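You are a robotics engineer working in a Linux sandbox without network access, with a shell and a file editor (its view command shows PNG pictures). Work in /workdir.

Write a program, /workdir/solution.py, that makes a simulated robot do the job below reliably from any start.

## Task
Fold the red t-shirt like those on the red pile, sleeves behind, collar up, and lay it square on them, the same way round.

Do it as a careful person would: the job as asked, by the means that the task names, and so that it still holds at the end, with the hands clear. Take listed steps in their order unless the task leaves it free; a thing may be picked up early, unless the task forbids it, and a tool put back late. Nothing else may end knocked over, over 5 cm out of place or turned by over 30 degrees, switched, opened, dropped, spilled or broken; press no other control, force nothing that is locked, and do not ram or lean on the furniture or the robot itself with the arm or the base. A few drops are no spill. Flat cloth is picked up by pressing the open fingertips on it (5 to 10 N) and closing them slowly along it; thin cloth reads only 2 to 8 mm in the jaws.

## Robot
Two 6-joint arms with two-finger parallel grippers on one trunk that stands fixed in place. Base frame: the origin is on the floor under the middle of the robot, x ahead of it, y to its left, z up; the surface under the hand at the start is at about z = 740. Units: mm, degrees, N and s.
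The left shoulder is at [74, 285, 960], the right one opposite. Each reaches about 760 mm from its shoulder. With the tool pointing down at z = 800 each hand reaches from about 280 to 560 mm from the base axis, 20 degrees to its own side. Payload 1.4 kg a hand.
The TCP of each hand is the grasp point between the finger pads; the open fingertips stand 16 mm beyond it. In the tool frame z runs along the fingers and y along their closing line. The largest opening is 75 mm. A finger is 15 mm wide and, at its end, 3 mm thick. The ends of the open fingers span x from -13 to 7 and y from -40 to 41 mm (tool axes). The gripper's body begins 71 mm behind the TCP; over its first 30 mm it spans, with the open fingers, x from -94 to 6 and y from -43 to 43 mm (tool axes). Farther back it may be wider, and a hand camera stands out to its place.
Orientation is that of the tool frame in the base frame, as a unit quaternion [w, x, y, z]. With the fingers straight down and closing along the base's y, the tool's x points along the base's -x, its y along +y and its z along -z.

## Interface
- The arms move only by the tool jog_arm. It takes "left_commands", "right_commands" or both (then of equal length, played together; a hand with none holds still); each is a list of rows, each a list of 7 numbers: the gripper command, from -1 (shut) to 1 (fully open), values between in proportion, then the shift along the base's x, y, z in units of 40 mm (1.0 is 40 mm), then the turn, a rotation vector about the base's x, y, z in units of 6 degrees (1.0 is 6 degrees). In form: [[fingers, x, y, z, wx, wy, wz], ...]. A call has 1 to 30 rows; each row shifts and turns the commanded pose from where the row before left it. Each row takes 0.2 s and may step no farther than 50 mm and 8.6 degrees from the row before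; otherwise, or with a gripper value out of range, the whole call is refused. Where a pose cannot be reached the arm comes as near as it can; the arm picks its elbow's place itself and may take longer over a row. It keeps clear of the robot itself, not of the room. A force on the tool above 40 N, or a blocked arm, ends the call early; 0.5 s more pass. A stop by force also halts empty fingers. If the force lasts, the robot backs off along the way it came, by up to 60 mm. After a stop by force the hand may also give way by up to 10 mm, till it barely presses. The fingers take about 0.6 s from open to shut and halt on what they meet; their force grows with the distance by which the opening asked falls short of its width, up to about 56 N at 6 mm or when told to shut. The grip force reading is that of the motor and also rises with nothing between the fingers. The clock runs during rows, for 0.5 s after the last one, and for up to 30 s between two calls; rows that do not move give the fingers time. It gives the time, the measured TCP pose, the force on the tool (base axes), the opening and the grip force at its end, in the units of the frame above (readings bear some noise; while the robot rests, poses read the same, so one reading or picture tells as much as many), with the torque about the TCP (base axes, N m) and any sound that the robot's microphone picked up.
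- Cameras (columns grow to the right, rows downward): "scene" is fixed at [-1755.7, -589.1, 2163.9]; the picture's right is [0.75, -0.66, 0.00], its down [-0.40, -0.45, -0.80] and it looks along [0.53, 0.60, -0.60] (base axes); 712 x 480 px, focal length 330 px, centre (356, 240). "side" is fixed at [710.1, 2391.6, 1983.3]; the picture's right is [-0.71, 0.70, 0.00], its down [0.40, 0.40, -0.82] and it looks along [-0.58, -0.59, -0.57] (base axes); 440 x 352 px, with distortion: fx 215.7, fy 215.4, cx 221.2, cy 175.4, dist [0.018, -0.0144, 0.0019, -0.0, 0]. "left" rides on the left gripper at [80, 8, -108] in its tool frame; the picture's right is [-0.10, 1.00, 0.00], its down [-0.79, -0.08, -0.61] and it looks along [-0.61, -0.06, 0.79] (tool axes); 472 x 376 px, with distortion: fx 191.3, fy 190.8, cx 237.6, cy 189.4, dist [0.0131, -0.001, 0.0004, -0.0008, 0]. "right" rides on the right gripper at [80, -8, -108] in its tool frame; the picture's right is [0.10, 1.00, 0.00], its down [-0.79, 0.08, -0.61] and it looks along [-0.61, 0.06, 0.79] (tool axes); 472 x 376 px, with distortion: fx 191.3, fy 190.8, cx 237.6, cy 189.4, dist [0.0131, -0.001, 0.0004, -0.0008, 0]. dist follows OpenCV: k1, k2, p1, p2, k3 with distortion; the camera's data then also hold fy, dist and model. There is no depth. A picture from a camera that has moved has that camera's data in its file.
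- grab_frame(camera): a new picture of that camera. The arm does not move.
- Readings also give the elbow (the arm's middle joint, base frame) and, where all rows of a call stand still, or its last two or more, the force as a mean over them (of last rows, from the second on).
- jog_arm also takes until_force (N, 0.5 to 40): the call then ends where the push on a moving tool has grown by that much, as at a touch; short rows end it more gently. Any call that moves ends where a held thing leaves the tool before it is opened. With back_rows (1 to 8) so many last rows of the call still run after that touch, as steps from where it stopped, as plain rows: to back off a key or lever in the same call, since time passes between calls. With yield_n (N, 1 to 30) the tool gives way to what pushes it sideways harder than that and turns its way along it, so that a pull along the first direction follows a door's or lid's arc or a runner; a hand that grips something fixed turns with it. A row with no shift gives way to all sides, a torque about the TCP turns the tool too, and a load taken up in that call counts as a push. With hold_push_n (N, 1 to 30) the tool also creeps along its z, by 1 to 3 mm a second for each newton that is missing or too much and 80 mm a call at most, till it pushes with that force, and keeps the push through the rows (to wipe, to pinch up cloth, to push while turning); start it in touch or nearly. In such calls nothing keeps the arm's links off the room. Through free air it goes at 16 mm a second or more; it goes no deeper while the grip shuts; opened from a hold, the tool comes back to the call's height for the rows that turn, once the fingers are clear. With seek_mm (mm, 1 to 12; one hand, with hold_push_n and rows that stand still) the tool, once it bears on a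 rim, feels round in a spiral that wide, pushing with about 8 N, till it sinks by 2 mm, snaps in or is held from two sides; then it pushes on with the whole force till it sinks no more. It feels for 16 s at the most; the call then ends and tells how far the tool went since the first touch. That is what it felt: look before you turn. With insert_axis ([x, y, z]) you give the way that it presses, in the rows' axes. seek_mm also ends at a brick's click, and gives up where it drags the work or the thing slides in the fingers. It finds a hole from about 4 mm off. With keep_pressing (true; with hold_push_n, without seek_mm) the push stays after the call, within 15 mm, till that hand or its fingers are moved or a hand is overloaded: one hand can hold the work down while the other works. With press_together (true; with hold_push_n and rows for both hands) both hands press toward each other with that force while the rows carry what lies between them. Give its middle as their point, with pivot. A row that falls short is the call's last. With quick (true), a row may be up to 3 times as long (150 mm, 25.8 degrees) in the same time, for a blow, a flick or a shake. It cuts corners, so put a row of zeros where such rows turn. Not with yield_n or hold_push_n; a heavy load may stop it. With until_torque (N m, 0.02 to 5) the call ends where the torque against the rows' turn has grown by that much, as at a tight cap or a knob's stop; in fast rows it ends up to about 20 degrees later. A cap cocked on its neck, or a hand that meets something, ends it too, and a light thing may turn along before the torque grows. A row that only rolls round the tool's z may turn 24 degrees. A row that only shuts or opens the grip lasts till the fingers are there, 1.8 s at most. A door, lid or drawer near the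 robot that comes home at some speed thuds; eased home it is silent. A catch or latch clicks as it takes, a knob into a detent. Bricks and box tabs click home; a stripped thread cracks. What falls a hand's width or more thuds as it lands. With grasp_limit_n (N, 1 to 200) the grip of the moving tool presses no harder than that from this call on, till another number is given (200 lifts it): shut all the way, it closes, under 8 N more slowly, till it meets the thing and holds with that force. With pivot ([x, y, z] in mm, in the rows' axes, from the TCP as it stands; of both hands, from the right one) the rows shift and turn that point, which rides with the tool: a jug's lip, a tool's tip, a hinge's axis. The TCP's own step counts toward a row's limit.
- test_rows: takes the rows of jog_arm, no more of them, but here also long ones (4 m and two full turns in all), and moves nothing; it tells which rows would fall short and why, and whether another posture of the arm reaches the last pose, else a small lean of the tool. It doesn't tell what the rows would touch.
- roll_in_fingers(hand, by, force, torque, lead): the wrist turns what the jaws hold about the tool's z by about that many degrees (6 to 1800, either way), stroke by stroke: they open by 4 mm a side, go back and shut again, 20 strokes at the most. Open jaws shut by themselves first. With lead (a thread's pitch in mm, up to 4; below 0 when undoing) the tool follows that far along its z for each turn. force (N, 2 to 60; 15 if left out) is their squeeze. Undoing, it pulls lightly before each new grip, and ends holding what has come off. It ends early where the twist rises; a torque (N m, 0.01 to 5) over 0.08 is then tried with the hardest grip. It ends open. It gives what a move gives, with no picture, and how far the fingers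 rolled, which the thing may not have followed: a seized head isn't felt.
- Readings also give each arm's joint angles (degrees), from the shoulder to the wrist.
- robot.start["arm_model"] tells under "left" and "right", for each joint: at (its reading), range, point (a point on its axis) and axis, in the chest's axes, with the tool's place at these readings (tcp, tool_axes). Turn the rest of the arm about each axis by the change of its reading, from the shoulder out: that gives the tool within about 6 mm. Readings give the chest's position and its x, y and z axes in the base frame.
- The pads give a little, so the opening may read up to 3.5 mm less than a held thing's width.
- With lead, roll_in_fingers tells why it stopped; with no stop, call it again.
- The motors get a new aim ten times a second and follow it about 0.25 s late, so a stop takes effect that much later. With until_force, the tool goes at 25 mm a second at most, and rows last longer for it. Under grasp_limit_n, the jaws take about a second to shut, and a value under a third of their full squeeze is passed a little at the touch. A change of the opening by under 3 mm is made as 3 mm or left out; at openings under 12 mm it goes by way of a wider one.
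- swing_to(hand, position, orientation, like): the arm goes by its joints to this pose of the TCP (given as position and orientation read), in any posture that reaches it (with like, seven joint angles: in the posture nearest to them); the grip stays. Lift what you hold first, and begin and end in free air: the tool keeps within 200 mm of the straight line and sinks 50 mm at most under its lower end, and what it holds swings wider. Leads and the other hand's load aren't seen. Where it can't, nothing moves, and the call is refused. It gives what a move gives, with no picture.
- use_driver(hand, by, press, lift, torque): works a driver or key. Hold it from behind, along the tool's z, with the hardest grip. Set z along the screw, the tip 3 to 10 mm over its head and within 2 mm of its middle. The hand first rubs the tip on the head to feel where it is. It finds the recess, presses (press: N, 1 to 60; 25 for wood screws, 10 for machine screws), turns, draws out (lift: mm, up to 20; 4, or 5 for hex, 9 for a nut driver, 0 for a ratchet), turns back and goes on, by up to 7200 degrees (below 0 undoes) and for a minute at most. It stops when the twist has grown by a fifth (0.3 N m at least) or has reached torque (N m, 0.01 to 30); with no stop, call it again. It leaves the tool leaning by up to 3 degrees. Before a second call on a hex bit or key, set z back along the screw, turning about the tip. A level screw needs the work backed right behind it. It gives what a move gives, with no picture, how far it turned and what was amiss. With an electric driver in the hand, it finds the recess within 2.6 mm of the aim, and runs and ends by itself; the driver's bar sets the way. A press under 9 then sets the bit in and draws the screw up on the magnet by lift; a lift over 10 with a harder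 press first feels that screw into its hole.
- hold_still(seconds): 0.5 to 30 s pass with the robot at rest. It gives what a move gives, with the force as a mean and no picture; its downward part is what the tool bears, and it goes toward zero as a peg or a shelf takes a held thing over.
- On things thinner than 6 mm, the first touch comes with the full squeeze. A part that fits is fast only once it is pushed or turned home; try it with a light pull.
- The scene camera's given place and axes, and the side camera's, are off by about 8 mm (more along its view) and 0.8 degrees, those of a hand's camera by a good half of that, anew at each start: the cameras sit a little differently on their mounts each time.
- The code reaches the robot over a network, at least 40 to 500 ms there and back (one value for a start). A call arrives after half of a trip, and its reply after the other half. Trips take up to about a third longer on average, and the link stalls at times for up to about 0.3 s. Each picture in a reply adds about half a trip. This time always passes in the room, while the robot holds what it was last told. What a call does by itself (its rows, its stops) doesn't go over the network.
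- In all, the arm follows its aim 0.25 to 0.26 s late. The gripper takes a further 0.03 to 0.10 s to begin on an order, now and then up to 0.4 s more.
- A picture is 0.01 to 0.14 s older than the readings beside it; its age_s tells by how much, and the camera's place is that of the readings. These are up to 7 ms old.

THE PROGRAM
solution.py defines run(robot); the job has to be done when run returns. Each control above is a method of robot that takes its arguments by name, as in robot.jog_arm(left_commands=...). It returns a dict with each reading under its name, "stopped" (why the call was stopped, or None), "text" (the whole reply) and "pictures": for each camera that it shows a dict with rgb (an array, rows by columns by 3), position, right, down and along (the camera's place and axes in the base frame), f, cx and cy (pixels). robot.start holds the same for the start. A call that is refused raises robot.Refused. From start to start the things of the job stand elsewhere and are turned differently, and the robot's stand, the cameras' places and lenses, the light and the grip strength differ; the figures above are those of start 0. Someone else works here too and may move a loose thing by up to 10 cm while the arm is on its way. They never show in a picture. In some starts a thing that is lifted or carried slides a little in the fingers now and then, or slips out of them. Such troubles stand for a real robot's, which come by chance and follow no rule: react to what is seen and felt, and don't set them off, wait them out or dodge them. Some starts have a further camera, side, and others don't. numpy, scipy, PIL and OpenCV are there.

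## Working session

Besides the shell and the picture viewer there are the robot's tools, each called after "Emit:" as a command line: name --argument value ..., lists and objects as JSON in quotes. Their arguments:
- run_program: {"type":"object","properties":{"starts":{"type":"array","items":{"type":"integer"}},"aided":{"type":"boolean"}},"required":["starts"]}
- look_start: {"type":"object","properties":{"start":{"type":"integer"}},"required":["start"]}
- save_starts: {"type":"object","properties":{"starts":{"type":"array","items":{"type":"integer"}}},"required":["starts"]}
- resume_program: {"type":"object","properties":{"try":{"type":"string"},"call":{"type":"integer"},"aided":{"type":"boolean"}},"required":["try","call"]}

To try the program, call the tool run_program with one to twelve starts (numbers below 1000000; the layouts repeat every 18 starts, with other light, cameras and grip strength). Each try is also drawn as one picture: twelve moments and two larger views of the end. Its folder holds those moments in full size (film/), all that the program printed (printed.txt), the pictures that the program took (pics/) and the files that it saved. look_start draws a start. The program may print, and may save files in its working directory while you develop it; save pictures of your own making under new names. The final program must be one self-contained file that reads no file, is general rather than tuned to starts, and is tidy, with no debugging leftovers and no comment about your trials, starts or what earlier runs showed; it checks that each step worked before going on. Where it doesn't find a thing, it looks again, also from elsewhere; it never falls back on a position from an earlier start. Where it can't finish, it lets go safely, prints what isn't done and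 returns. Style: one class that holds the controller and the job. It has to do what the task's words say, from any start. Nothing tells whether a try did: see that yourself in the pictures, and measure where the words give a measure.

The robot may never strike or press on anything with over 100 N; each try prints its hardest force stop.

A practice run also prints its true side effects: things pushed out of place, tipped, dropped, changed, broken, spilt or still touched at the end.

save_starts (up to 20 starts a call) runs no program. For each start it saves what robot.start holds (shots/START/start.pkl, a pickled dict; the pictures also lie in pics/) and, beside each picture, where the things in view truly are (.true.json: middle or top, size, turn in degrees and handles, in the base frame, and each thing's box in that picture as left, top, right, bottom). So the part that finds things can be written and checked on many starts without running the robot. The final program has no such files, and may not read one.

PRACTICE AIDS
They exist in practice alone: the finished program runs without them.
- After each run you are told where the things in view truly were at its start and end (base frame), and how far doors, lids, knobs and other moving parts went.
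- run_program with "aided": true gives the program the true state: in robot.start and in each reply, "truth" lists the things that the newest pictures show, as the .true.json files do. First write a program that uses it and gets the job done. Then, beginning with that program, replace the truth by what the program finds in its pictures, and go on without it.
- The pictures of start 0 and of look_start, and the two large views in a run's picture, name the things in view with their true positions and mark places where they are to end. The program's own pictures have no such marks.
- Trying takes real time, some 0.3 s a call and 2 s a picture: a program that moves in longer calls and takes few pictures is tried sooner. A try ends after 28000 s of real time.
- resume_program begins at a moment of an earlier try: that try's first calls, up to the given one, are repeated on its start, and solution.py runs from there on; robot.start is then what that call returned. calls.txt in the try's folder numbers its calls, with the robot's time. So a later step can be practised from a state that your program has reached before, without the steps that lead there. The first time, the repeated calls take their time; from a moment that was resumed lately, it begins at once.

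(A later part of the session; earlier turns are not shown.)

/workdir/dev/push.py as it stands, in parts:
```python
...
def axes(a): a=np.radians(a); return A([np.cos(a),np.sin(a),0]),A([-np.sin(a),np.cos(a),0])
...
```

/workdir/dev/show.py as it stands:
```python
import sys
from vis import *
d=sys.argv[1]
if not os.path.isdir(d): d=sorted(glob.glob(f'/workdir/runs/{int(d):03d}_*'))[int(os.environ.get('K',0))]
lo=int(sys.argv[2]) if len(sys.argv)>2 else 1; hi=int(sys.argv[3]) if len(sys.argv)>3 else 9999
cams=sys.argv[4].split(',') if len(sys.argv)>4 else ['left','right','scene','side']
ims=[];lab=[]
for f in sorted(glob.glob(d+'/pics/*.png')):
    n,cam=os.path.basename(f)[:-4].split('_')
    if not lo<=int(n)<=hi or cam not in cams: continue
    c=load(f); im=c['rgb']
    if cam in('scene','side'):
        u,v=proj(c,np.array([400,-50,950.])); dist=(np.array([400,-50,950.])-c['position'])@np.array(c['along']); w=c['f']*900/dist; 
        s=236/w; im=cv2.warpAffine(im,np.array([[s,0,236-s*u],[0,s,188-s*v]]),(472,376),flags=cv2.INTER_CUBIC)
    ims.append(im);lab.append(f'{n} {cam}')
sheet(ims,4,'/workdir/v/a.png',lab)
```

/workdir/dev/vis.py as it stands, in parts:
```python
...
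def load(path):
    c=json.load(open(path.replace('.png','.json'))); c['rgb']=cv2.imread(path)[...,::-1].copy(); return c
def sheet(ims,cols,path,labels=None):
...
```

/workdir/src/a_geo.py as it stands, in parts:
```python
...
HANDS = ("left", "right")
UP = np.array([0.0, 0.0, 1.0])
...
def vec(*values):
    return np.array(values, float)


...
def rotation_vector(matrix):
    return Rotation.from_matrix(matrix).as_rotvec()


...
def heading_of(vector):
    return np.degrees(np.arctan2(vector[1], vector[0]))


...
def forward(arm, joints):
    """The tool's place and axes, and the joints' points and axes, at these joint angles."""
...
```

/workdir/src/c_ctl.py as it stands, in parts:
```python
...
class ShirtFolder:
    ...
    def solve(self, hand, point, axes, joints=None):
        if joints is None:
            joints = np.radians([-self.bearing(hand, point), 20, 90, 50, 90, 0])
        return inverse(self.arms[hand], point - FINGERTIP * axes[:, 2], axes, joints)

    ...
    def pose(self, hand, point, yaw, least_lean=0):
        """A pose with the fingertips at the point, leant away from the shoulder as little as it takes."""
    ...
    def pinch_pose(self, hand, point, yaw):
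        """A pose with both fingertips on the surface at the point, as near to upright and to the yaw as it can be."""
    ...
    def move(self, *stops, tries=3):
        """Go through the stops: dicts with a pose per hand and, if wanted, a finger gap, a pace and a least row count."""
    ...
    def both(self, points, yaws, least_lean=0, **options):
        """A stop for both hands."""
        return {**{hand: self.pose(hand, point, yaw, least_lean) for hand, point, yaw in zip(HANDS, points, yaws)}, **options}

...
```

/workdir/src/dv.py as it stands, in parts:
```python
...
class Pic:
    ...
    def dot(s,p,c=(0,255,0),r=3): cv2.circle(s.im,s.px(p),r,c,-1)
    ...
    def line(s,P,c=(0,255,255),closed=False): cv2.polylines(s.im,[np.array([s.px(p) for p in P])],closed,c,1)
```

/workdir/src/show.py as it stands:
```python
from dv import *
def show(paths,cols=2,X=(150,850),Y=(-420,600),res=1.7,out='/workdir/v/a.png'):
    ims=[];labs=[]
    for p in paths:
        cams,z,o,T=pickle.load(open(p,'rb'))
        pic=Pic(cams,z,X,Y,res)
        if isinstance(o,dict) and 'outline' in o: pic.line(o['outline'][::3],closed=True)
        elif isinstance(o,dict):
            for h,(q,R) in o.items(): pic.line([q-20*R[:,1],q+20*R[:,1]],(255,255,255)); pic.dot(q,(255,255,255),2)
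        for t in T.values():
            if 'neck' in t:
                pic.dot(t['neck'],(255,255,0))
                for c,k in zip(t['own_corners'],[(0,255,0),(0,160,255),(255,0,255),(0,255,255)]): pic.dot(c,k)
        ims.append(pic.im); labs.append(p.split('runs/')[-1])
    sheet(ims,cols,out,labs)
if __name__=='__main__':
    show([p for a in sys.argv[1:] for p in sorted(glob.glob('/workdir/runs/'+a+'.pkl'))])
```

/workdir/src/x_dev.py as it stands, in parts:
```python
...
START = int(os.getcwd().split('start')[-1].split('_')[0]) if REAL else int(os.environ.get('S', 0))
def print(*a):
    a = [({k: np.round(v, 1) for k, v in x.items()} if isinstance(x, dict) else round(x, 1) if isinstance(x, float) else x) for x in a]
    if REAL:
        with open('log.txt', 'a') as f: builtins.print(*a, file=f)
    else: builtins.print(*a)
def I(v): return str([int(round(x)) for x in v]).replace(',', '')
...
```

Emit:
run_program --starts '[0,9,10,3]' --aided true

```text
start 0: the program ran to its end; ended at 163 s after 91 calls; force stops 0; side effects: shirt pile was pushed out of place; picture: runs/020_start0/film.png
truly, at the start (base frame, mm): red t-shirt middle [386.0, -118.0, 756.0], its own corners (two of the hem, then the upper outer ends) [[383.0, 272.0, 743.0], [523.0, -69.0, 742.0], [523.0, -199.0, 741.0], [453.0, -269.0, 741.0]], the middle of its top edge [242.0, -311.0, 746.0], 33% lying open; folded red t-shirt middle [495.0, -555.0, 769.0], turned -88.0 degrees; folded red t-shirt middle [500.0, -550.0, 749.0], turned -90.0 degrees
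truly, at the end (base frame, mm): red t-shirt middle [395.0, 227.0, 741.0], its own corners (two of the hem, then the upper outer ends) [[577.0, 427.0, 743.0], [486.0, 57.0, 741.0], [446.0, -29.0, 741.0], [407.0, 462.0, 610.0]], the middle of its top edge [569.0, 248.0, 744.0], 47% lying open; folded red t-shirt middle [489.0, -190.0, 769.0], turned -92.0 degrees; folded red t-shirt middle [492.0, -195.0, 749.0], turned -93.0 degrees

start 9: the program ran to its end; ended at 181 s after 105 calls; force stops 0; side effects: shirt pile was pushed out of place; shirt is still touched; picture: runs/020_start9/film.png
truly, at the start (base frame, mm): red t-shirt middle [493.0, -38.0, 756.0], its own corners (two of the hem, then the upper outer ends) [[562.0, 346.0, 743.0], [637.0, -15.0, 742.0], [613.0, -142.0, 741.0], [531.0, -199.0, 741.0]], the middle of its top edge [316.0, -201.0, 746.0], 32% lying open; folded red t-shirt middle [561.0, -520.0, 769.0], turned -91.0 degrees; folded red t-shirt middle [567.0, -519.0, 749.0], turned -94.0 degrees
truly, at the end (base frame, mm): red t-shirt middle [414.0, 237.0, 749.0], its own corners (two of the hem, then the upper outer ends) [[571.0, 448.0, 742.0], [510.0, -6.0, 742.0], [504.0, 30.0, 746.0], [431.0, 466.0, 741.0]], the middle of its top edge [587.0, 245.0, 744.0], 46% lying open; folded red t-shirt middle [506.0, -184.0, 769.0], turned -92.0 degrees; folded red t-shirt middle [512.0, -187.0, 749.0], turned -93.0 degrees

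start 10: the program ran to its end; ended at 186 s after 103 calls; force stops 0; side effects: shirt pile was pushed out of place; picture: runs/020_start10/film.png
truly, at the start (base frame, mm): red t-shirt middle [421.0, 18.0, 756.0], its own corners (two of the hem, then the upper outer ends) [[442.0, 407.0, 743.0], [561.0, 58.0, 742.0], [553.0, -71.0, 741.0], [479.0, -137.0, 741.0]], the middle of its top edge [265.0, -166.0, 746.0], 32% lying open; folded red t-shirt middle [486.0, -451.0, 769.0], turned -71.0 degrees; folded red t-shirt middle [486.0, -448.0, 749.0], turned -74.0 degrees
truly, at the end (base frame, mm): red t-shirt middle [394.0, 236.0, 750.0], its own corners (two of the hem, then the upper outer ends) [[506.0, 377.0, 741.0], [441.0, 28.0, 741.0], [465.0, 2.0, 741.0], [454.0, 348.0, 771.0]], the middle of its top edge [568.0, 295.0, 743.0], 43% lying open; folded red t-shirt middle [479.0, -193.0, 769.0], turned -93.0 degrees; folded red t-shirt middle [481.0, -198.0, 749.0], turned -94.0 degrees

start 3: the program ran to its end; ended at 177 s after 105 calls; force stops 0; side effects: shirt pile was pushed out of place; picture: runs/020_start3/film.png
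truly, at the start (base frame, mm): red t-shirt middle [391.0, 7.0, 756.0], its own corners (two of the hem, then the upper outer ends) [[357.0, 395.0, 743.0], [524.0, 67.0, 742.0], [534.0, -62.0, 741.0], [470.0, -138.0, 741.0]], the middle of its top edge [263.0, -197.0, 746.0], 32% lying open; folded red t-shirt middle [464.0, -454.0, 769.0], turned -88.0 degrees; folded red t-shirt middle [470.0, -449.0, 749.0], turned -91.0 degrees
truly, at the end (base frame, mm): red t-shirt middle [403.0, 242.0, 750.0], its own corners (two of the hem, then the upper outer ends) [[574.0, 437.0, 753.0], [479.0, 30.0, 748.0], [484.0, -16.0, 741.0], [452.0, 448.0, 744.0]], the middle of its top edge [580.0, 284.0, 745.0], 47% lying open; folded red t-shirt middle [478.0, -184.0, 769.0], turned -91.0 degrees; folded red t-shirt middle [482.0, -189.0, 749.0], turned -93.0 degrees
```

```bash
cd /workdir; for k in 0 9 10 3; do echo "=== $k"; grep -v "^#" runs/020_start$k/log.txt | cut -c1-230; tail -n 12 runs/020_start$k/log.txt | grep "^#"; done; ls runs/020_start3/*.pkl
```

```text
=== 0
   cal [ 0.9 -0.2 -0.2 -1.2  1.7  0.8  5.   1.1 -2.2] [-0.2 -0.1 -0.2 -0.9  0.1  2.7  3.5 -2.6 -3. ]
   HOME {'heading': 0.2, 'foot': array([ 311.6, -551.7,    0. ]), 'width': 270.7, 'length': 330.2}
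   pinch at [402 244 740][10 0] [506 -52 741][32 5]
== hang
== saved spread 33
   view040 [580 132 743][246 287 769] [240 -132 761] [650 -152 741] [658 347 749] open 0.61 top 792.0 ('[495 -555 769]', 2.0) ('[500 -550 749]', 0.0)
   T1 [467.1 102.2 740. ] -226.2 188.6 {'heading': 1.8, 'foot': array([216.9,  75.7,   0. ]), 'width': 416.5, 'length': 517.0}
   pinch at [462 275 740][90 0] [474 -108 740][90 0]
== T1 hang
== saved T1 57
   view064 [569 248 744][577 427 743] [486 57 741] [447 -29 741] [407 462 610] open 0.47 top 771.0 ('[495 -555 769]', 2.0) ('[500 -550 749]', 0.0)
   view071 [569 248 744][577 427 743] [486 57 741] [447 -29 741] [407 462 610] open 0.47 top 771.0 ('[495 -555 769]', 2.0) ('[500 -550 749]', 0.0)
   PILE {'heading': 0.6, 'foot': array([ 311.2, -558.8,    0. ]), 'width': 266.8, 'length': 341.7}
   push [ 495.2 -556.7    0. ] [-10.7 186.    0. ] -1.8 6.1
   lean 48 0 14.0
== pushed
   view081 [569 248 744][577 427 743] [486 57 741] [447 -29 741] [407 462 610] open 0.47 top 771.0 ('[500 -374 769]', -5.0) ('[502 -382 749]', -6.0)
   PILE {'heading': -5.5, 'foot': array([ 315.2, -360.2,    0. ]), 'width': 262.6, 'length': 339.9}
   push [ 498.4 -377.6    0. ] [-24.6 193.    0. ] 2.5 32.0
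   lean 4 0 64.0
== pushed
   view091 [569 248 744][577 427 743] [486 57 741] [446 -29 741] [407 462 610] open 0.47 top 771.0 ('[489 -190 769]', -2.0) ('[492 -195 749]', -3.0)
   PILE {'heading': -2.3, 'foot': array([255.3,  92.9,   0. ]), 'width': 515.5, 'length': 402.7}
   push [439.2  85.5   0. ] [  17.3 -135.1    0. ] -0.4 -23.4
Traceback (most recent call last):
  File "solution.py", line 796, in run
    try: d.job()
         ~~~~~^^
  File "solution.py", line 736, in job
    pile = self.move_pile(pile, vec(np.clip(pile["foot"][0], 250, 290), -175, 0), -3, TABLE + 36)
  File "solution.py", line 669, in move_pile
    self.push(pile, share * travel, np.clip(share * (heading - pile["heading"]), -sideways / 8, sideways / 8))
    ~~~~~~~~~^^^^^^^^^^^^^^^^^^^^^^^^^^^^^^^^^^^^^^^^^^^^^^^^^^^^^^^^^^^^^^^^^^^^^^^^^^^^^^^^^^^^^^^^^^^^^^^^^
  File "solution.py", line 654, in push
    poses, gap = self.pushing_poses([contact(0, 175)] + [contact(share, 132) for share in (0, 0.25, 0.5, 0.75, 1)] + [contact(1, 160)], side)
                 ~~~~~~~~~~~~~~~~~~^^^^^^^^^^^^^^^^^^^^^^^^^^^^^^^^^^^^^^^^^^^^^^^^^^^^^^^^^^^^^^^^^^^^^^^^^^^^^^^^^^^^^^^^^^^^^^^^^^^^^^^^^^
  File "solution.py", line 640, in pushing_poses
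    raise RuntimeError("the right hand cannot reach the side of the pile")
RuntimeError: the right hand cannot reach the side of the pile

=== 9
   cal [ 1.1 -0.1 -0.2 -0.9  0.4 -1.3  5.  -0.7 -5.9] [-1.5  0.2  0.5  1.  -1.3  2.1  4.2 -0.6  3. ]
   HOME {'heading': -4.4, 'foot': array([ 364. , -509.6,    0. ]), 'width': 274.4, 'length': 323.4}
   pinch at [571 310 741][-4 5] [613 -2 744][19 35]
== hang
== saved spread 33
   view040 [572 153 742][209 259 645] [217 -114 658] [643 -155 741] [647 314 755] open 0.55 top 796.0 ('[561 -520 769]', -1.0) ('[567 -519 749]', -4.0)
   T1 [470.2  89.8 740. ] -216.1 176.2 {'heading': 1.7, 'foot': array([225.2,  60.6,   0. ]), 'width': 398.6, 'length': 513.5}
   pinch at [465 250 740][90 0] [476 -110 740][90 0]
== T1 hang
== saved T1 57
   view064 [585 243 744][571 448 742] [498 -16 741] [493 19 747] [432 467 741] open 0.47 top 772.0 ('[561 -520 769]', -1.0) ('[567 -519 749]', -4.0)
   view071 [585 243 744][571 448 742] [498 -16 741] [493 19 747] [432 467 741] open 0.47 top 772.0 ('[561 -520 769]', -1.0) ('[567 -519 749]', -4.0)
   PILE {'heading': -4.2, 'foot': array([ 363. , -518.7,    0. ]), 'width': 263.7, 'length': 334.2}
   push [ 546.5 -532.1    0. ] [-36.4 173.8   0. ] 0.6 40.4
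   lean 48 6 14.0
== pushed
   view081 [585 243 744][571 448 742] [498 -16 741] [493 19 747] [432 467 741] open 0.47 top 772.0 ('[540 -356 769]', -6.0) ('[545 -367 749]', -7.0)
   PILE {'heading': -7.1, 'foot': array([ 346.7, -344.3,    0. ]), 'width': 264.8, 'length': 333.3}
   push [ 529.3 -367.     0. ] [-55.6 182.4   0. ] 4.1 62.9
   lean 16 0 28.8
== pushed
   view091 [585 243 744][571 448 742] [498 -16 741] [493 19 747] [432 467 741] open 0.47 top 772.0 ('[506 -184 769]', -2.0) ('[512 -187 749]', -3.0)
   PILE {'heading': -3.7, 'foot': array([ 316.2, -179.1,    0. ]), 'width': 267.7, 'length': 336.2}
   view098 [585 243 744][571 448 742] [498 -16 741] [493 19 747] [432 467 741] open 0.47 top 772.0 ('[506 -184 769]', -2.0) ('[512 -187 749]', -3.0)
== saved pushed 98
   BOX {'heading': -2.4, 'foot': array([253.6, 237.2,   0. ]), 'width': 511.2, 'length': 335.8} [[591.6 296.8]
 [583.4 167. ]]
   side [261.8  99.2   0. ] [533.3 104.    0. ] 333.9 -242.4 227.2
   pinch at [262 99 740][3 0] [533 104 744][8 35]
Traceback (most recent call last):
  File "solution.py", line 796, in run
    try: d.job()
         ~~~~~^^
  File "solution.py", line 739, in job
    self.onto_pile(shape, pile)
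    ~~~~~~~~~~~~~~^^^^^^^^^^^^^
  File "solution.py", line 691, in onto_pile
    held = self.pinch(self.hover([at_height(near, TABLE), at_height(far, TABLE)], (box["heading"] + 5, box["heading"] + 10), 40))
  File "solution.py", line 790, in pinch
    return super().pinch(poses)
           ~~~~~~~~~~~~~^^^^^^^
  File "solution.py", line 558, in pinch
    raise RuntimeError("the fingers did not get hold of the cloth")
RuntimeError: the fingers did not get hold of the cloth

=== 10
   cal [ 0.  -0.1  0.1 -3.7 -0.9 -1.2  3.4  1.7 -0.2] [-0.6  0.1 -0.4 -1.6 -1.6  1.3  1.5  3.6 -3. ]
   HOME {'heading': 17.8, 'foot': array([ 317.8, -501.1,    0. ]), 'width': 270.6, 'length': 346.3}
   pinch at [463 383 740][8 0] [550 80 744][27 30]
== hang
== saved spread 34
   view041 [576 146 742][235 311 765] [231 -137 749] [618 -133 741] [645 190 757] open 0.57 top 794.0 ('[486 -451 769]', 19.0) ('[486 -448 749]', 16.0)
   T1 [459.9 108.5 740. ] -232.5 169.5 {'heading': 0.5, 'foot': array([218.4,  73. ,   0. ]), 'width': 409.1, 'length': 517.2}
   pinch at [459 262 740][90 0] [462 -108 740][90 0]
== T1 hang
== saved T1 57
   view064 [568 295 743][506 377 741] [441 28 741] [465 2 741] [454 348 771] open 0.43 top 784.0 ('[486 -451 769]', 19.0) ('[486 -448 749]', 16.0)
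   view071 [568 295 743][506 377 741] [441 28 741] [465 2 741] [454 348 771] open 0.43 top 784.0 ('[486 -451 769]', 19.0) ('[486 -448 749]', 16.0)
   PILE {'heading': 17.4, 'foot': array([ 317. , -503.7,    0. ]), 'width': 269.3, 'length': 341.1}
   push [ 492.6 -448.8    0. ] [ -9.4 132.1   0. ] -10.2 -41.3
   lean 16 6 28.8
== pushed
   view080 [568 295 743][506 377 741] [441 28 741] [465 2 741] [454 348 771] open 0.43 top 784.0 ('[482 -321 769]', 6.0) ('[482 -318 749]', 5.0)
   PILE {'heading': 5.7, 'foot': array([ 304. , -340.4,    0. ]), 'width': 264.7, 'length': 341.2}
   push [ 487.1 -322.     0. ] [-13.3 137.4   0. ] -8.7 -7.1
   lean 0 0 64.0
== pushed
   view089 [568 295 743][506 377 741] [441 28 741] [465 2 741] [454 348 771] open 0.43 top 784.0 ('[479 -193 769]', -3.0) ('[481 -198 749]', -4.0)
   PILE {'heading': -3.9, 'foot': array([ 300.5, -179.2,    0. ]), 'width': 265.6, 'length': 344.1}
   view096 [568 295 743][506 377 741] [441 28 741] [465 2 741] [454 348 771] open 0.43 top 784.0 ('[479 -193 769]', -3.0) ('[481 -198 749]', -4.0)
== saved pushed 96
   BOX {'heading': 2.4, 'foot': array([251.9, 223. ,   0. ]), 'width': 450.2, 'length': 343.7} [[581.7 359.6]
 [596.  220. ]]
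   side [271.5  90.3   0. ] [534.8 147.4   0. ] 339.5 -208.8 221.9
   pinch at [271 90 740][7 0] [535 147 744][17 40]
Traceback (most recent call last):
  File "solution.py", line 796, in run
    try: d.job()
         ~~~~~^^
  File "solution.py", line 739, in job
    self.onto_pile(shape, pile)
    ~~~~~~~~~~~~~~^^^^^^^^^^^^^
  File "solution.py", line 691, in onto_pile
    held = self.pinch(self.hover([at_height(near, TABLE), at_height(far, TABLE)], (box["heading"] + 5, box["heading"] + 10), 40))
  File "solution.py", line 790, in pinch
    return super().pinch(poses)
           ~~~~~~~~~~~~~^^^^^^^
  File "solution.py", line 555, in pinch
    self.move(self.shifted(poses, 8 * UP, pace=35), self.shifted(poses, -12 * UP, rows=2), self.shifted(poses, -13 * UP),
    ~~~~~~~~~^^^^^^^^^^^^^^^^^^^^^^^^^^^^^^^^^^^^^^^^^^^^^^^^^^^^^^^^^^^^^^^^^^^^^^^^^^^^^^^^^^^^^^^^^^^^^^^^^^^^^^^^^^^^
  File "solution.py", line 497, in move
    return self.move(*rest, tries=tries - 1) if rest else None
           ~~~~~~~~~^^^^^^^^^^^^^^^^^^^^^^^^
  File "solution.py", line 497, in move
    return self.move(*rest, tries=tries - 1) if rest else None
           ~~~~~~~~~^^^^^^^^^^^^^^^^^^^^^^^^
  File "solution.py", line 497, in move
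    return self.move(*rest, tries=tries - 1) if rest else None
           ~~~~~~~~~^^^^^^^^^^^^^^^^^^^^^^^^
  File "solution.py", line 495, in move
    raise RuntimeError(f"the arms were stopped: {self.state['stopped'] or 'out of reach'}")
RuntimeError: the arms were stopped: out of reach

=== 3
   cal [-0.1  0.1  0.3 -1.6 -0.8 -0.9  0.2 -3.   0.9] [-0.7  1.2 -0.  -0.4 -1.5 -1.1 -3.3  0.2  3.1]
   HOME {'heading': 0.3, 'foot': array([ 279.6, -454.1,    0. ]), 'width': 274.0, 'length': 334.5}
   pinch at [373 371 740][16 0] [501 83 743][33 25]
== hang
== saved spread 35
   view042 [609 156 742][242 315 747] [243 -131 755] [663 -148 741] [615 240 741] open 0.63 top 794.0 ('[464 -454 769]', 2.0) ('[470 -449 749]', -1.0)
   T1 [478.5 116.3 740. ] -238.4 186.2 {'heading': 1.6, 'foot': array([208.2,  79.7,   0. ]), 'width': 427.7, 'length': 532.3}
   pinch at [474 286 740][90 0] [485 -106 740][90 0]
== T1 hang
== saved T1 57
   view064 [580 284 745][574 437 753] [479 30 748] [484 -16 741] [452 448 744] open 0.47 top 783.0 ('[464 -454 769]', 2.0) ('[470 -449 749]', -1.0)
   view071 [580 284 745][574 437 753] [479 30 748] [484 -16 741] [452 448 744] open 0.47 top 783.0 ('[464 -454 769]', 2.0) ('[470 -449 749]', -1.0)
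   PILE {'heading': 0.7, 'foot': array([ 278.2, -461.5,    0. ]), 'width': 269.9, 'length': 340.9}
   push [ 462.2 -459.3    0. ] [ -0.1 137.3   0. ] -1.8 -3.0
   lean 8 0 56.8
== pushed
   view081 [580 284 745][574 437 753] [479 30 748] [484 -16 741] [452 448 744] open 0.47 top 783.0 ('[473 -324 769]', -3.0) ('[476 -333 749]', -6.0)
   PILE {'heading': -4.7, 'foot': array([ 289. , -315.5,    0. ]), 'width': 264.6, 'length': 339.2}
   push [ 472.4 -330.5    0. ] [-10.4 145.9   0. ] 1.7 22.7
   lean 0 0 64.0
== pushed
   view091 [580 284 745][574 437 753] [479 30 748] [484 -16 741] [452 448 744] open 0.47 top 783.0 ('[478 -184 769]', -1.0) ('[482 -189 749]', -3.0)
   PILE {'heading': -2.2, 'foot': array([ 293.3, -179.5,    0. ]), 'width': 268.3, 'length': 341.1}
   view098 [580 284 745][574 437 753] [479 30 748] [484 -16 741] [452 448 744] open 0.47 top 783.0 ('[478 -184 769]', -1.0) ('[482 -189 749]', -3.0)
== saved pushed 98
   BOX {'heading': -2.2, 'foot': array([247. , 238.5,   0. ]), 'width': 488.9, 'length': 351.0} [[579.9 353.7]
 [597.3 212.8]]
   side [255.6  97.    0. ] [523.  145.7   0. ] 339.7 -237.4 235.4
   pinch at [256 97 740][3 0] [523 146 745][8 45]
Traceback (most recent call last):
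  File "solution.py", line 796, in run
    try: d.job()
         ~~~~~^^
  File "solution.py", line 739, in job
    self.onto_pile(shape, pile)
    ~~~~~~~~~~~~~~^^^^^^^^^^^^^
  File "solution.py", line 691, in onto_pile
    held = self.pinch(self.hover([at_height(near, TABLE), at_height(far, TABLE)], (box["heading"] + 5, box["heading"] + 10), 40))
  File "solution.py", line 790, in pinch
    return super().pinch(poses)
           ~~~~~~~~~~~~~^^^^^^^
  File "solution.py", line 555, in pinch
    self.move(self.shifted(poses, 8 * UP, pace=35), self.shifted(poses, -12 * UP, rows=2), self.shifted(poses, -13 * UP),
    ~~~~~~~~~^^^^^^^^^^^^^^^^^^^^^^^^^^^^^^^^^^^^^^^^^^^^^^^^^^^^^^^^^^^^^^^^^^^^^^^^^^^^^^^^^^^^^^^^^^^^^^^^^^^^^^^^^^^^
  File "solution.py", line 497, in move
    return self.move(*rest, tries=tries - 1) if rest else None
           ~~~~~~~~~^^^^^^^^^^^^^^^^^^^^^^^^
  File "solution.py", line 497, in move
    return self.move(*rest, tries=tries - 1) if rest else None
           ~~~~~~~~~^^^^^^^^^^^^^^^^^^^^^^^^
  File "solution.py", line 497, in move
    return self.move(*rest, tries=tries - 1) if rest else None
           ~~~~~~~~~^^^^^^^^^^^^^^^^^^^^^^^^
  File "solution.py", line 495, in move
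    raise RuntimeError(f"the arms were stopped: {self.state['stopped'] or 'out of reach'}")
RuntimeError: the arms were stopped: out of reach

runs/020_start3/hover021.pkl
runs/020_start3/hover045.pkl
runs/020_start3/hover101.pkl
runs/020_start3/state_T1.pkl
runs/020_start3/state_pushed.pkl
runs/020_start3/state_spread.pkl
runs/020_start3/view000.pkl
runs/020_start3/view042.pkl
runs/020_start3/view064.pkl
runs/020_start3/view071.pkl
runs/020_start3/view081.pkl
runs/020_start3/view091.pkl
runs/020_start3/view098.pkl
```

```bash
cd /workdir/src; python3 - <<'E'
from show import *
R='/workdir/runs/020_start'
show([R+p+'.pkl' for p in ('0/view040','0/view064','9/view040','9/view064','10/view041','10/view064','3/view042','3/view064')],X=(150,800),Y=(-300,600),res=1.5)
E
cd ..; for k in 9 10 3; do grep "^#" runs/020_start$k/log.txt | tail -n 5 | cut -c1-420; echo; done;  grep "^#" runs/020_start9/log.txt | sed -n 1,32p | cut -c1-300
```

```text
#99 743s t174.7  l[285 119 855] e[22 20 44] w35.9 r[487 33 847] e[-43 -73 31] w35.1 right hand out of reach, approached as far as the arm can: row 11 (row 11: the arm would meet the other arm; short by 5.0 mm and 0.0 degrees)
#102 746s t176.1  l[278 115 829] e[19 12 103] w35.9 r[489 35 846] e[-38 -68 116] w35.1 right hand out of reach, approached as far as the arm can: row 1 (row 1: the arm would meet the other arm; short by 28.0 mm and 1.0 degrees)
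#103 748s t177.2  l[274 112 803] e[14 9 77] w35.9 r[493 43 828] e[-34 -59 99] w35.1 right hand out of reach, approached as far as the arm can: row 1 (row 1: the arm would meet the other arm; short by 16.0 mm and 0.0 degrees)
#104 755s t179.0  l[264 106 754] e[6 3 28] w35.0 r[509 67 790] e[-20 -34 62] w35.1 right hand out of reach, approached as far as the arm can: row 2 (row 2: the arm would meet the other arm; short by 33.0 mm and 1.0 degrees)
#105 776s t181.3  l[261 102 743] e[3 -1 17] w0.0 r[538 106 748] e[8 5 19] w0.0

#97 745s t180.7  l[302 122 873] e[27 31 62] w36.0 r[477 46 853] e[-57 -103 40] w35.6 left hand out of reach, approached as far as the arm can: row 11 (row 11: the arm would meet the other arm; short by 23.0 mm and 2.0 degrees) right hand out of reach, approached as far as the arm can: row 11 (row 11: the arm would meet the other arm; short by 33.0 mm and 2.0 degrees)
#100 748s t182.4 stopped in row 1 (left hand): the arm was blocked (arm near the other arm); the commanded pose is now the measured one l[302 122 873] e[30 28 147] w33.2 r[478 45 854] e[-53 -99 124] w32.4 left hand out of reach, approached as far as the arm can: row 1 (row 1: the arm would meet the other arm; short by 18.0 mm and 1.0 degrees) right hand out of reach, approached as far as the arm can: row 1 (row 1: th
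#101 750s t183.6  l[296 119 849] e[25 24 124] w33.2 r[478 45 854] e[-53 -99 124] w32.4 right hand out of reach, approached as far as the arm can: row 1 (row 1: the arm would meet the other arm; short by 30.0 mm and 1.0 degrees) stops so far: 1
#102 751s t184.7 stopped in row 1 (left hand): the arm was blocked (arm near the other arm); the commanded pose is now the measured one l[295 119 849] e[25 25 123] w33.2 r[478 46 853] e[-52 -99 124] w32.4 left hand out of reach, approached as far as the arm can: row 1 (row 1: the arm would meet the other arm; short by 23.0 mm and 1.0 degrees) right hand out of reach, approached as far as the arm can: row 1 (row 1: th
#103 753s t185.8  l[289 114 821] e[19 20 96] w33.2 r[479 46 853] e[-52 -99 123] w32.4 right hand out of reach, approached as far as the arm can: row 1 (row 1: the arm would meet the other arm; short by 40.0 mm and 2.0 degrees) stops so far: 2

#99 741s t172.6  l[294 130 877] e[35 33 67] w32.1 r[455 24 862] e[-66 -122 46] w33.2 right hand out of reach, approached as far as the arm can: row 10 (row 10: the arm would meet the other arm; short by 16.0 mm and 1.0 degrees)
#102 744s t173.9  l[286 124 854] e[31 24 129] w32.1 r[455 24 862] e[-63 -120 131] w33.2 right hand out of reach, approached as far as the arm can: row 1 (row 1: the arm would meet the other arm; short by 33.0 mm and 2.0 degrees)
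#103 745s t174.9  l[279 120 830] e[24 20 105] w32.1 r[455 24 862] e[-63 -120 131] w33.2 right hand out of reach, approached as far as the arm can: row 1 (row 1: the arm would meet the other arm; short by 40.0 mm and 2.0 degrees)
#104 747s t175.9  l[273 116 808] e[19 15 83] w32.1 r[455 25 859] e[-63 -119 128] w33.2 right hand out of reach, approached as far as the arm can: row 1 (row 1: the arm would meet the other arm; short by 34.0 mm and 2.0 degrees)
#105 748s t176.9  l[270 113 794] e[16 13 70] w27.3 r[457 27 856] e[-61 -117 124] w27.3 right hand out of reach, approached as far as the arm can: row 1 (row 1: the arm would meet the other arm; short by 27.0 mm and 1.0 degrees)

#22 108s t37.2  l[571 308 743] e[4 -1 17] w3.2 r[618 1 745] e[8 6 16] w3.2
#23 181s t42.9  l[402 277 1431] e[1 -1 -8] w3.0 r[402 -97 1434] e[3 1 -6] w2.9
#24 190s t43.8  l[401 282 1431] e[0 -2 -8] w3.0 r[405 -100 1431] e[4 3 -8] w2.9
#25 198s t44.6  l[401 287 1430] e[0 -3 -9] w3.0 r[405 -106 1432] e[5 4 -7] w2.9
#26 207s t45.5  l[400 291 1431] e[0 -4 -9] w3.0 r[403 -111 1432] e[4 5 -8] w2.9
#27 220s t46.4  l[400 297 1431] e[0 -5 -7] w3.0 r[403 -116 1431] e[3 5 -8] w2.9
#28 229s t47.3  l[399 301 1433] e[-1 -6 -7] w3.0 r[403 -122 1431] e[3 5 -8] w2.9
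#30 285s t52.0  l[700 300 1283] e[-1 -2 -6] w3.0 r[698 -115 1284] e[-2 6 -6] w2.9
#31 373s t60.2  l[244 299 785] e[22 -2 30] w2.9 r[244 -115 786] e[22 7 31] w2.9
#32 385s t61.2  l[227 300 757] e[5 -2 2] w2.9 r[228 -113 758] e[5 9 3] w2.9
#44 480s t82.5  l[465 247 743] e[4 -3 17] w2.1 r[476 -111 740] e[4 1 15] w2.3
#45 515s t86.1  l[537 360 1146] e[-3 -2 -3] w2.1 r[538 8 1138] e[-1 0 -12] w2.3
#46 522s t87.2  l[538 366 1146] e[-2 -1 -3] w2.1 r[536 5 1141] e[-4 2 -9] w2.3
#47 528s t88.1  l[537 371 1147] e[-3 -2 -3] w2.1 r[538 -1 1137] e[-1 3 -13] w2.3
#48 535s t89.1  l[538 377 1146] e[-2 -2 -3] w2.1 r[538 -7 1138] e[-2 2 -12] w2.3
#49 540s t90.0  l[538 383 1146] e[-2 -2 -4] w2.1 r[537 -12 1139] e[-2 3 -11] w2.3
#50 545s t90.8  l[537 388 1147] e[-3 -3 -3] w2.1 r[537 -19 1140] e[-2 2 -10] w2.3
#51 550s t91.7  l[538 394 1146] e[-2 -4 -3] w2.1 r[537 -24 1140] e[-2 3 -11] w2.3
#52 555s t92.6  l[537 398 1147] e[-3 -5 -3] w2.1 r[537 -28 1139] e[-3 5 -11] w2.3
#53 561s t93.6  l[538 401 1144] e[-2 -7 -5] w2.1 r[537 -33 1139] e[-3 7 -10] w2.3
#55 624s t101.7  l[281 439 782] e[19 -2 30] w2.1 r[281 12 782] e[19 3 30] w2.1
#56 634s t102.8  l[266 440 756] e[3 -2 4] w2.1 r[266 10 756] e[4 3 4] w2.1
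#72 685s t131.6  r[554 -573 751] e[13 -73 4] w14.1
#73 688s t133.2  r[543 -515 752] e[2 -14 4] w14.1
#82 712s t151.2  r[548 -403 746] e[20 -76 2] w29.1
#83 716s t152.9  r[534 -340 746] e[5 -13 2] w29.1
#99 743s t174.7  l[285 119 855] e[22 20 44] w35.9 r[487 33 847] e[-43 -73 31] w35.1 right hand out of reach, approached as far as the arm can: row 11 (row 11: the arm would meet the other arm; short by 5.0 mm and 0.0 degrees)
#102 746s t176.1  l[278 115 829] e[19 12 103] w35.9 r[489 35 846] e[-38 -68 116] w35.1 right hand out of reach, approached as far as the arm can: row 1 (row 1: the arm would meet the other arm; short by 28.0 mm and 1.0 degrees)
#103 748s t177.2  l[274 112 803] e[14 9 77] w35.9 r[493 43 828] e[-34 -59 99] w35.1 right hand out of reach, approached as far as the arm can: row 1 (row 1: the arm would meet the other arm; short by 16.0 mm and 0.0 degrees)
#104 755s t179.0  l[264 106 754] e[6 3 28] w35.0 r[509 67 790] e[-20 -34 62] w35.1 right hand out of reach, approached as far as the arm can: row 2 (row 2: the arm would meet the other arm; short by 33.0 mm and 1.0 degrees)
#105 776s t181.3  l[261 102 743] e[3 -1 17] w0.0 r[538 106 748] e[8 5 19] w0.0
```

View /workdir/v/a.png

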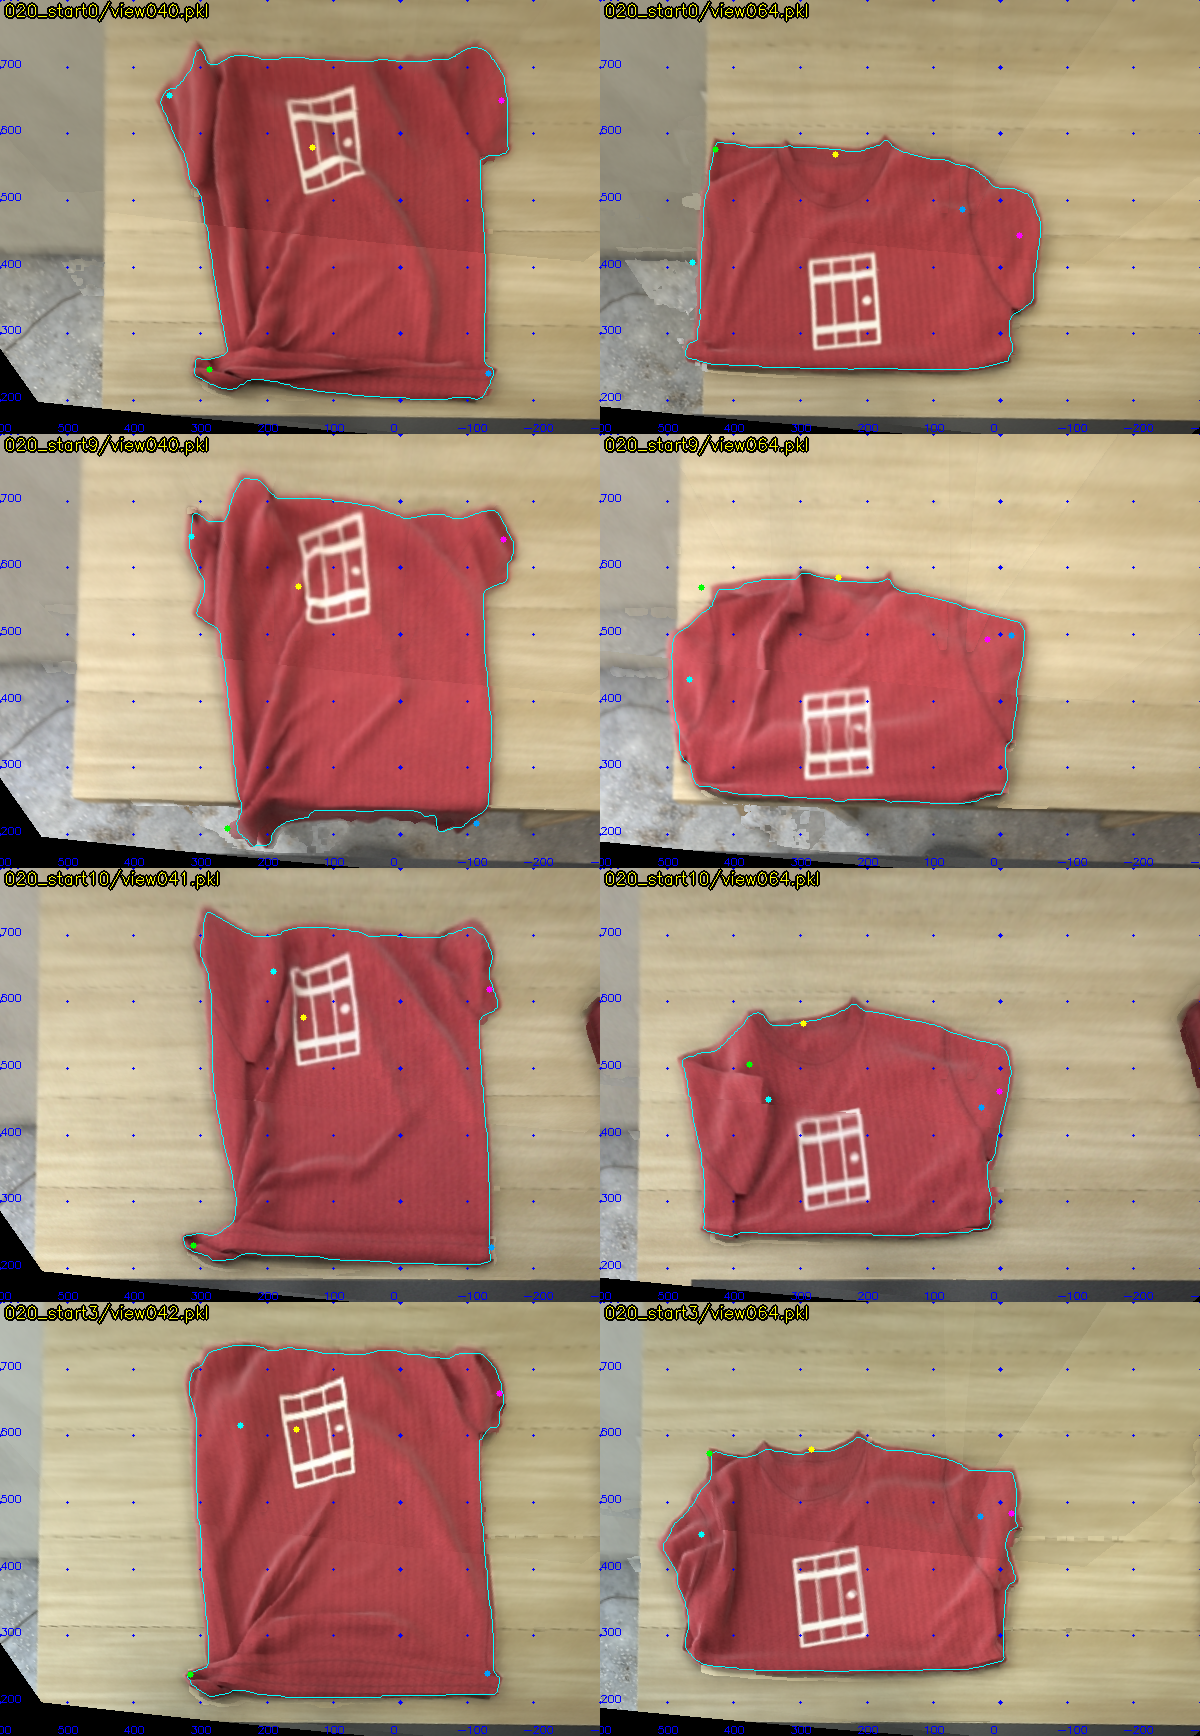

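```bash
cd /workdir/src; python3 - <<'E'
from dv import *
ims=[]
for k in (3,10,9):
    cams,z,o,T=pickle.load(open(glob.glob(f'/workdir/runs/020_start{k}/hover02*.pkl')[0],'rb'))
    c0=pickle.load(open(f'/workdir/runs/020_start{k}/view000.pkl','rb'))[0]
    q=o['left'][0]
    for cs in (cams[:1],c0):
        p=Pic(cs,750,(q[0]-110,q[0]+70),(q[1]-140,q[1]+60),.4)
        p.im=np.clip(p.im*1.25,0,255).astype('u1'); R=o['left'][1]; p.line([q-20*R[:,1],q+20*R[:,1]],(255,255,255)); p.dot(T[('r',False)]['own_corners'][0])
        ims.append(p.im)
sheet(ims,2,'/workdir/v/a.png',['']*6)
E
cat > y_cfg.py <<'E'
def segd(p,q,r,s):
    t=np.linspace(0,1,9)[:,None]; a=p+(q-p)*t; b=r+(s-r)*t
    return np.linalg.norm(a[:,None]-b[None],axis=2).min()
def configure(d):
    def job():
        import itertools
        log=[]
        def probe(L,R):
            kw={}; q={}
            for h,(p,ax) in zip(HANDS,(L,R)):
                q[h]=d.solve(h,p,ax); place,axes=forward(d.arms[h],q[h])[:2]
                kw[h+'_commands']=[[0.1,*((place-d.sent[h][0])/40),*(np.degrees(rotation_vector(axes@d.sent[h][1].T))/6)]]
            t=d.robot.test_rows(**kw)['text']; log.append((q,t)); return t.replace('\n',' ')[:200]
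        def ang(p): return I([heading_of(-p[1][:,0]),np.degrees(np.arccos(-p[1][2,2]))])
        if START==0:
            d.move(d.both([[262,200,900],[480,-120,900]],(0,20)))
            for y,yl,yr,z in itertools.product((20,60,100),(0,30),(10,25,40),(0,70)):
                L=d.pinch_pose('left',vec(262,y,740),yl); R=d.pinch_pose('right',vec(500,y,740),yr)
                print(y,z,ang(L),ang(R),probe((L[0]+z*UP,L[1]),(R[0]+z*UP,R[1])))
        else:
            d.move(d.both([[265,-100,1000],[540,-260,1000]],(0,0)))
            for (y,z),x,yl,yr in itertools.product(((-290,795),(-330,795),(-370,795),(-150,1000),(-230,1270),(-50,1050),(100,1150)),(262,300),(-30,0,30),(0,35)):
                L=d.pose('left',vec(x,y,z),yl); R=d.pose('right',vec(x+240,y,z),yr)
                print(x,y,z,ang(L),ang(R),probe(L,R))
        pickle.dump((d.arms,log),open('probe.pkl','wb'))
    d.job=job
E
sh ../mk
```

```text
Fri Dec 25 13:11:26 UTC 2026
```

View /workdir/v/a.png

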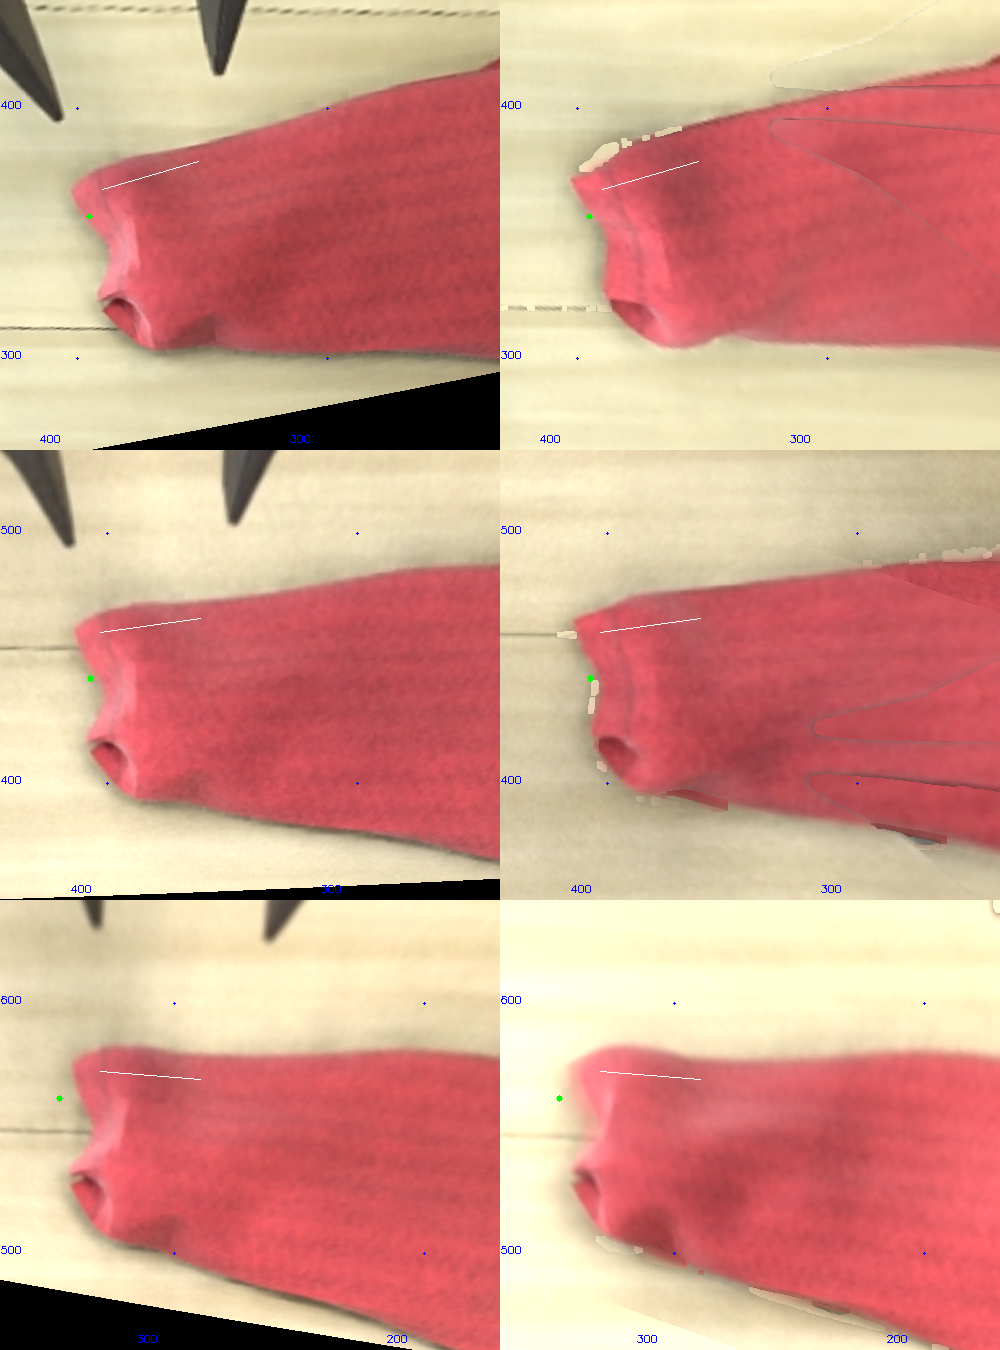

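Emit:
run_program --starts '[0,3]' --aided true

```text
start 0: the program ran to its end; ended at 15 s after 37 calls; force stops 0; side effects: none; picture: runs/021_start0/film.png
truly, at the start (base frame, mm): red t-shirt middle [386.0, -118.0, 756.0], its own corners (two of the hem, then the upper outer ends) [[383.0, 272.0, 743.0], [523.0, -69.0, 742.0], [523.0, -199.0, 741.0], [453.0, -269.0, 741.0]], the middle of its top edge [242.0, -311.0, 746.0], 33% lying open; folded red t-shirt middle [495.0, -555.0, 769.0], turned -88.0 degrees; folded red t-shirt middle [500.0, -550.0, 749.0], turned -90.0 degrees
truly, at the end (base frame, mm): red t-shirt middle [386.0, -118.0, 756.0], its own corners (two of the hem, then the upper outer ends) [[383.0, 272.0, 743.0], [523.0, -69.0, 742.0], [523.0, -199.0, 741.0], [453.0, -269.0, 741.0]], the middle of its top edge [242.0, -311.0, 746.0], 33% lying open

start 3: the program ran to its end; ended at 25 s after 85 calls; force stops 0; side effects: none; picture: runs/021_start3/film.png
truly, at the start (base frame, mm): red t-shirt middle [391.0, 7.0, 756.0], its own corners (two of the hem, then the upper outer ends) [[357.0, 395.0, 743.0], [524.0, 67.0, 742.0], [534.0, -62.0, 741.0], [470.0, -138.0, 741.0]], the middle of its top edge [263.0, -197.0, 746.0], 32% lying open; folded red t-shirt middle [464.0, -454.0, 769.0], turned -88.0 degrees; folded red t-shirt middle [470.0, -449.0, 749.0], turned -91.0 degrees
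truly, at the end (base frame, mm): red t-shirt middle [391.0, 7.0, 756.0], its own corners (two of the hem, then the upper outer ends) [[357.0, 395.0, 743.0], [524.0, 67.0, 742.0], [534.0, -62.0, 741.0], [470.0, -138.0, 741.0]], the middle of its top edge [263.0, -197.0, 746.0], 32% lying open; folded red t-shirt middle [464.0, -454.0, 769.0], turned -88.0 degrees; folded red t-shirt middle [470.0, -449.0, 749.0], turned -91.0 degrees
```

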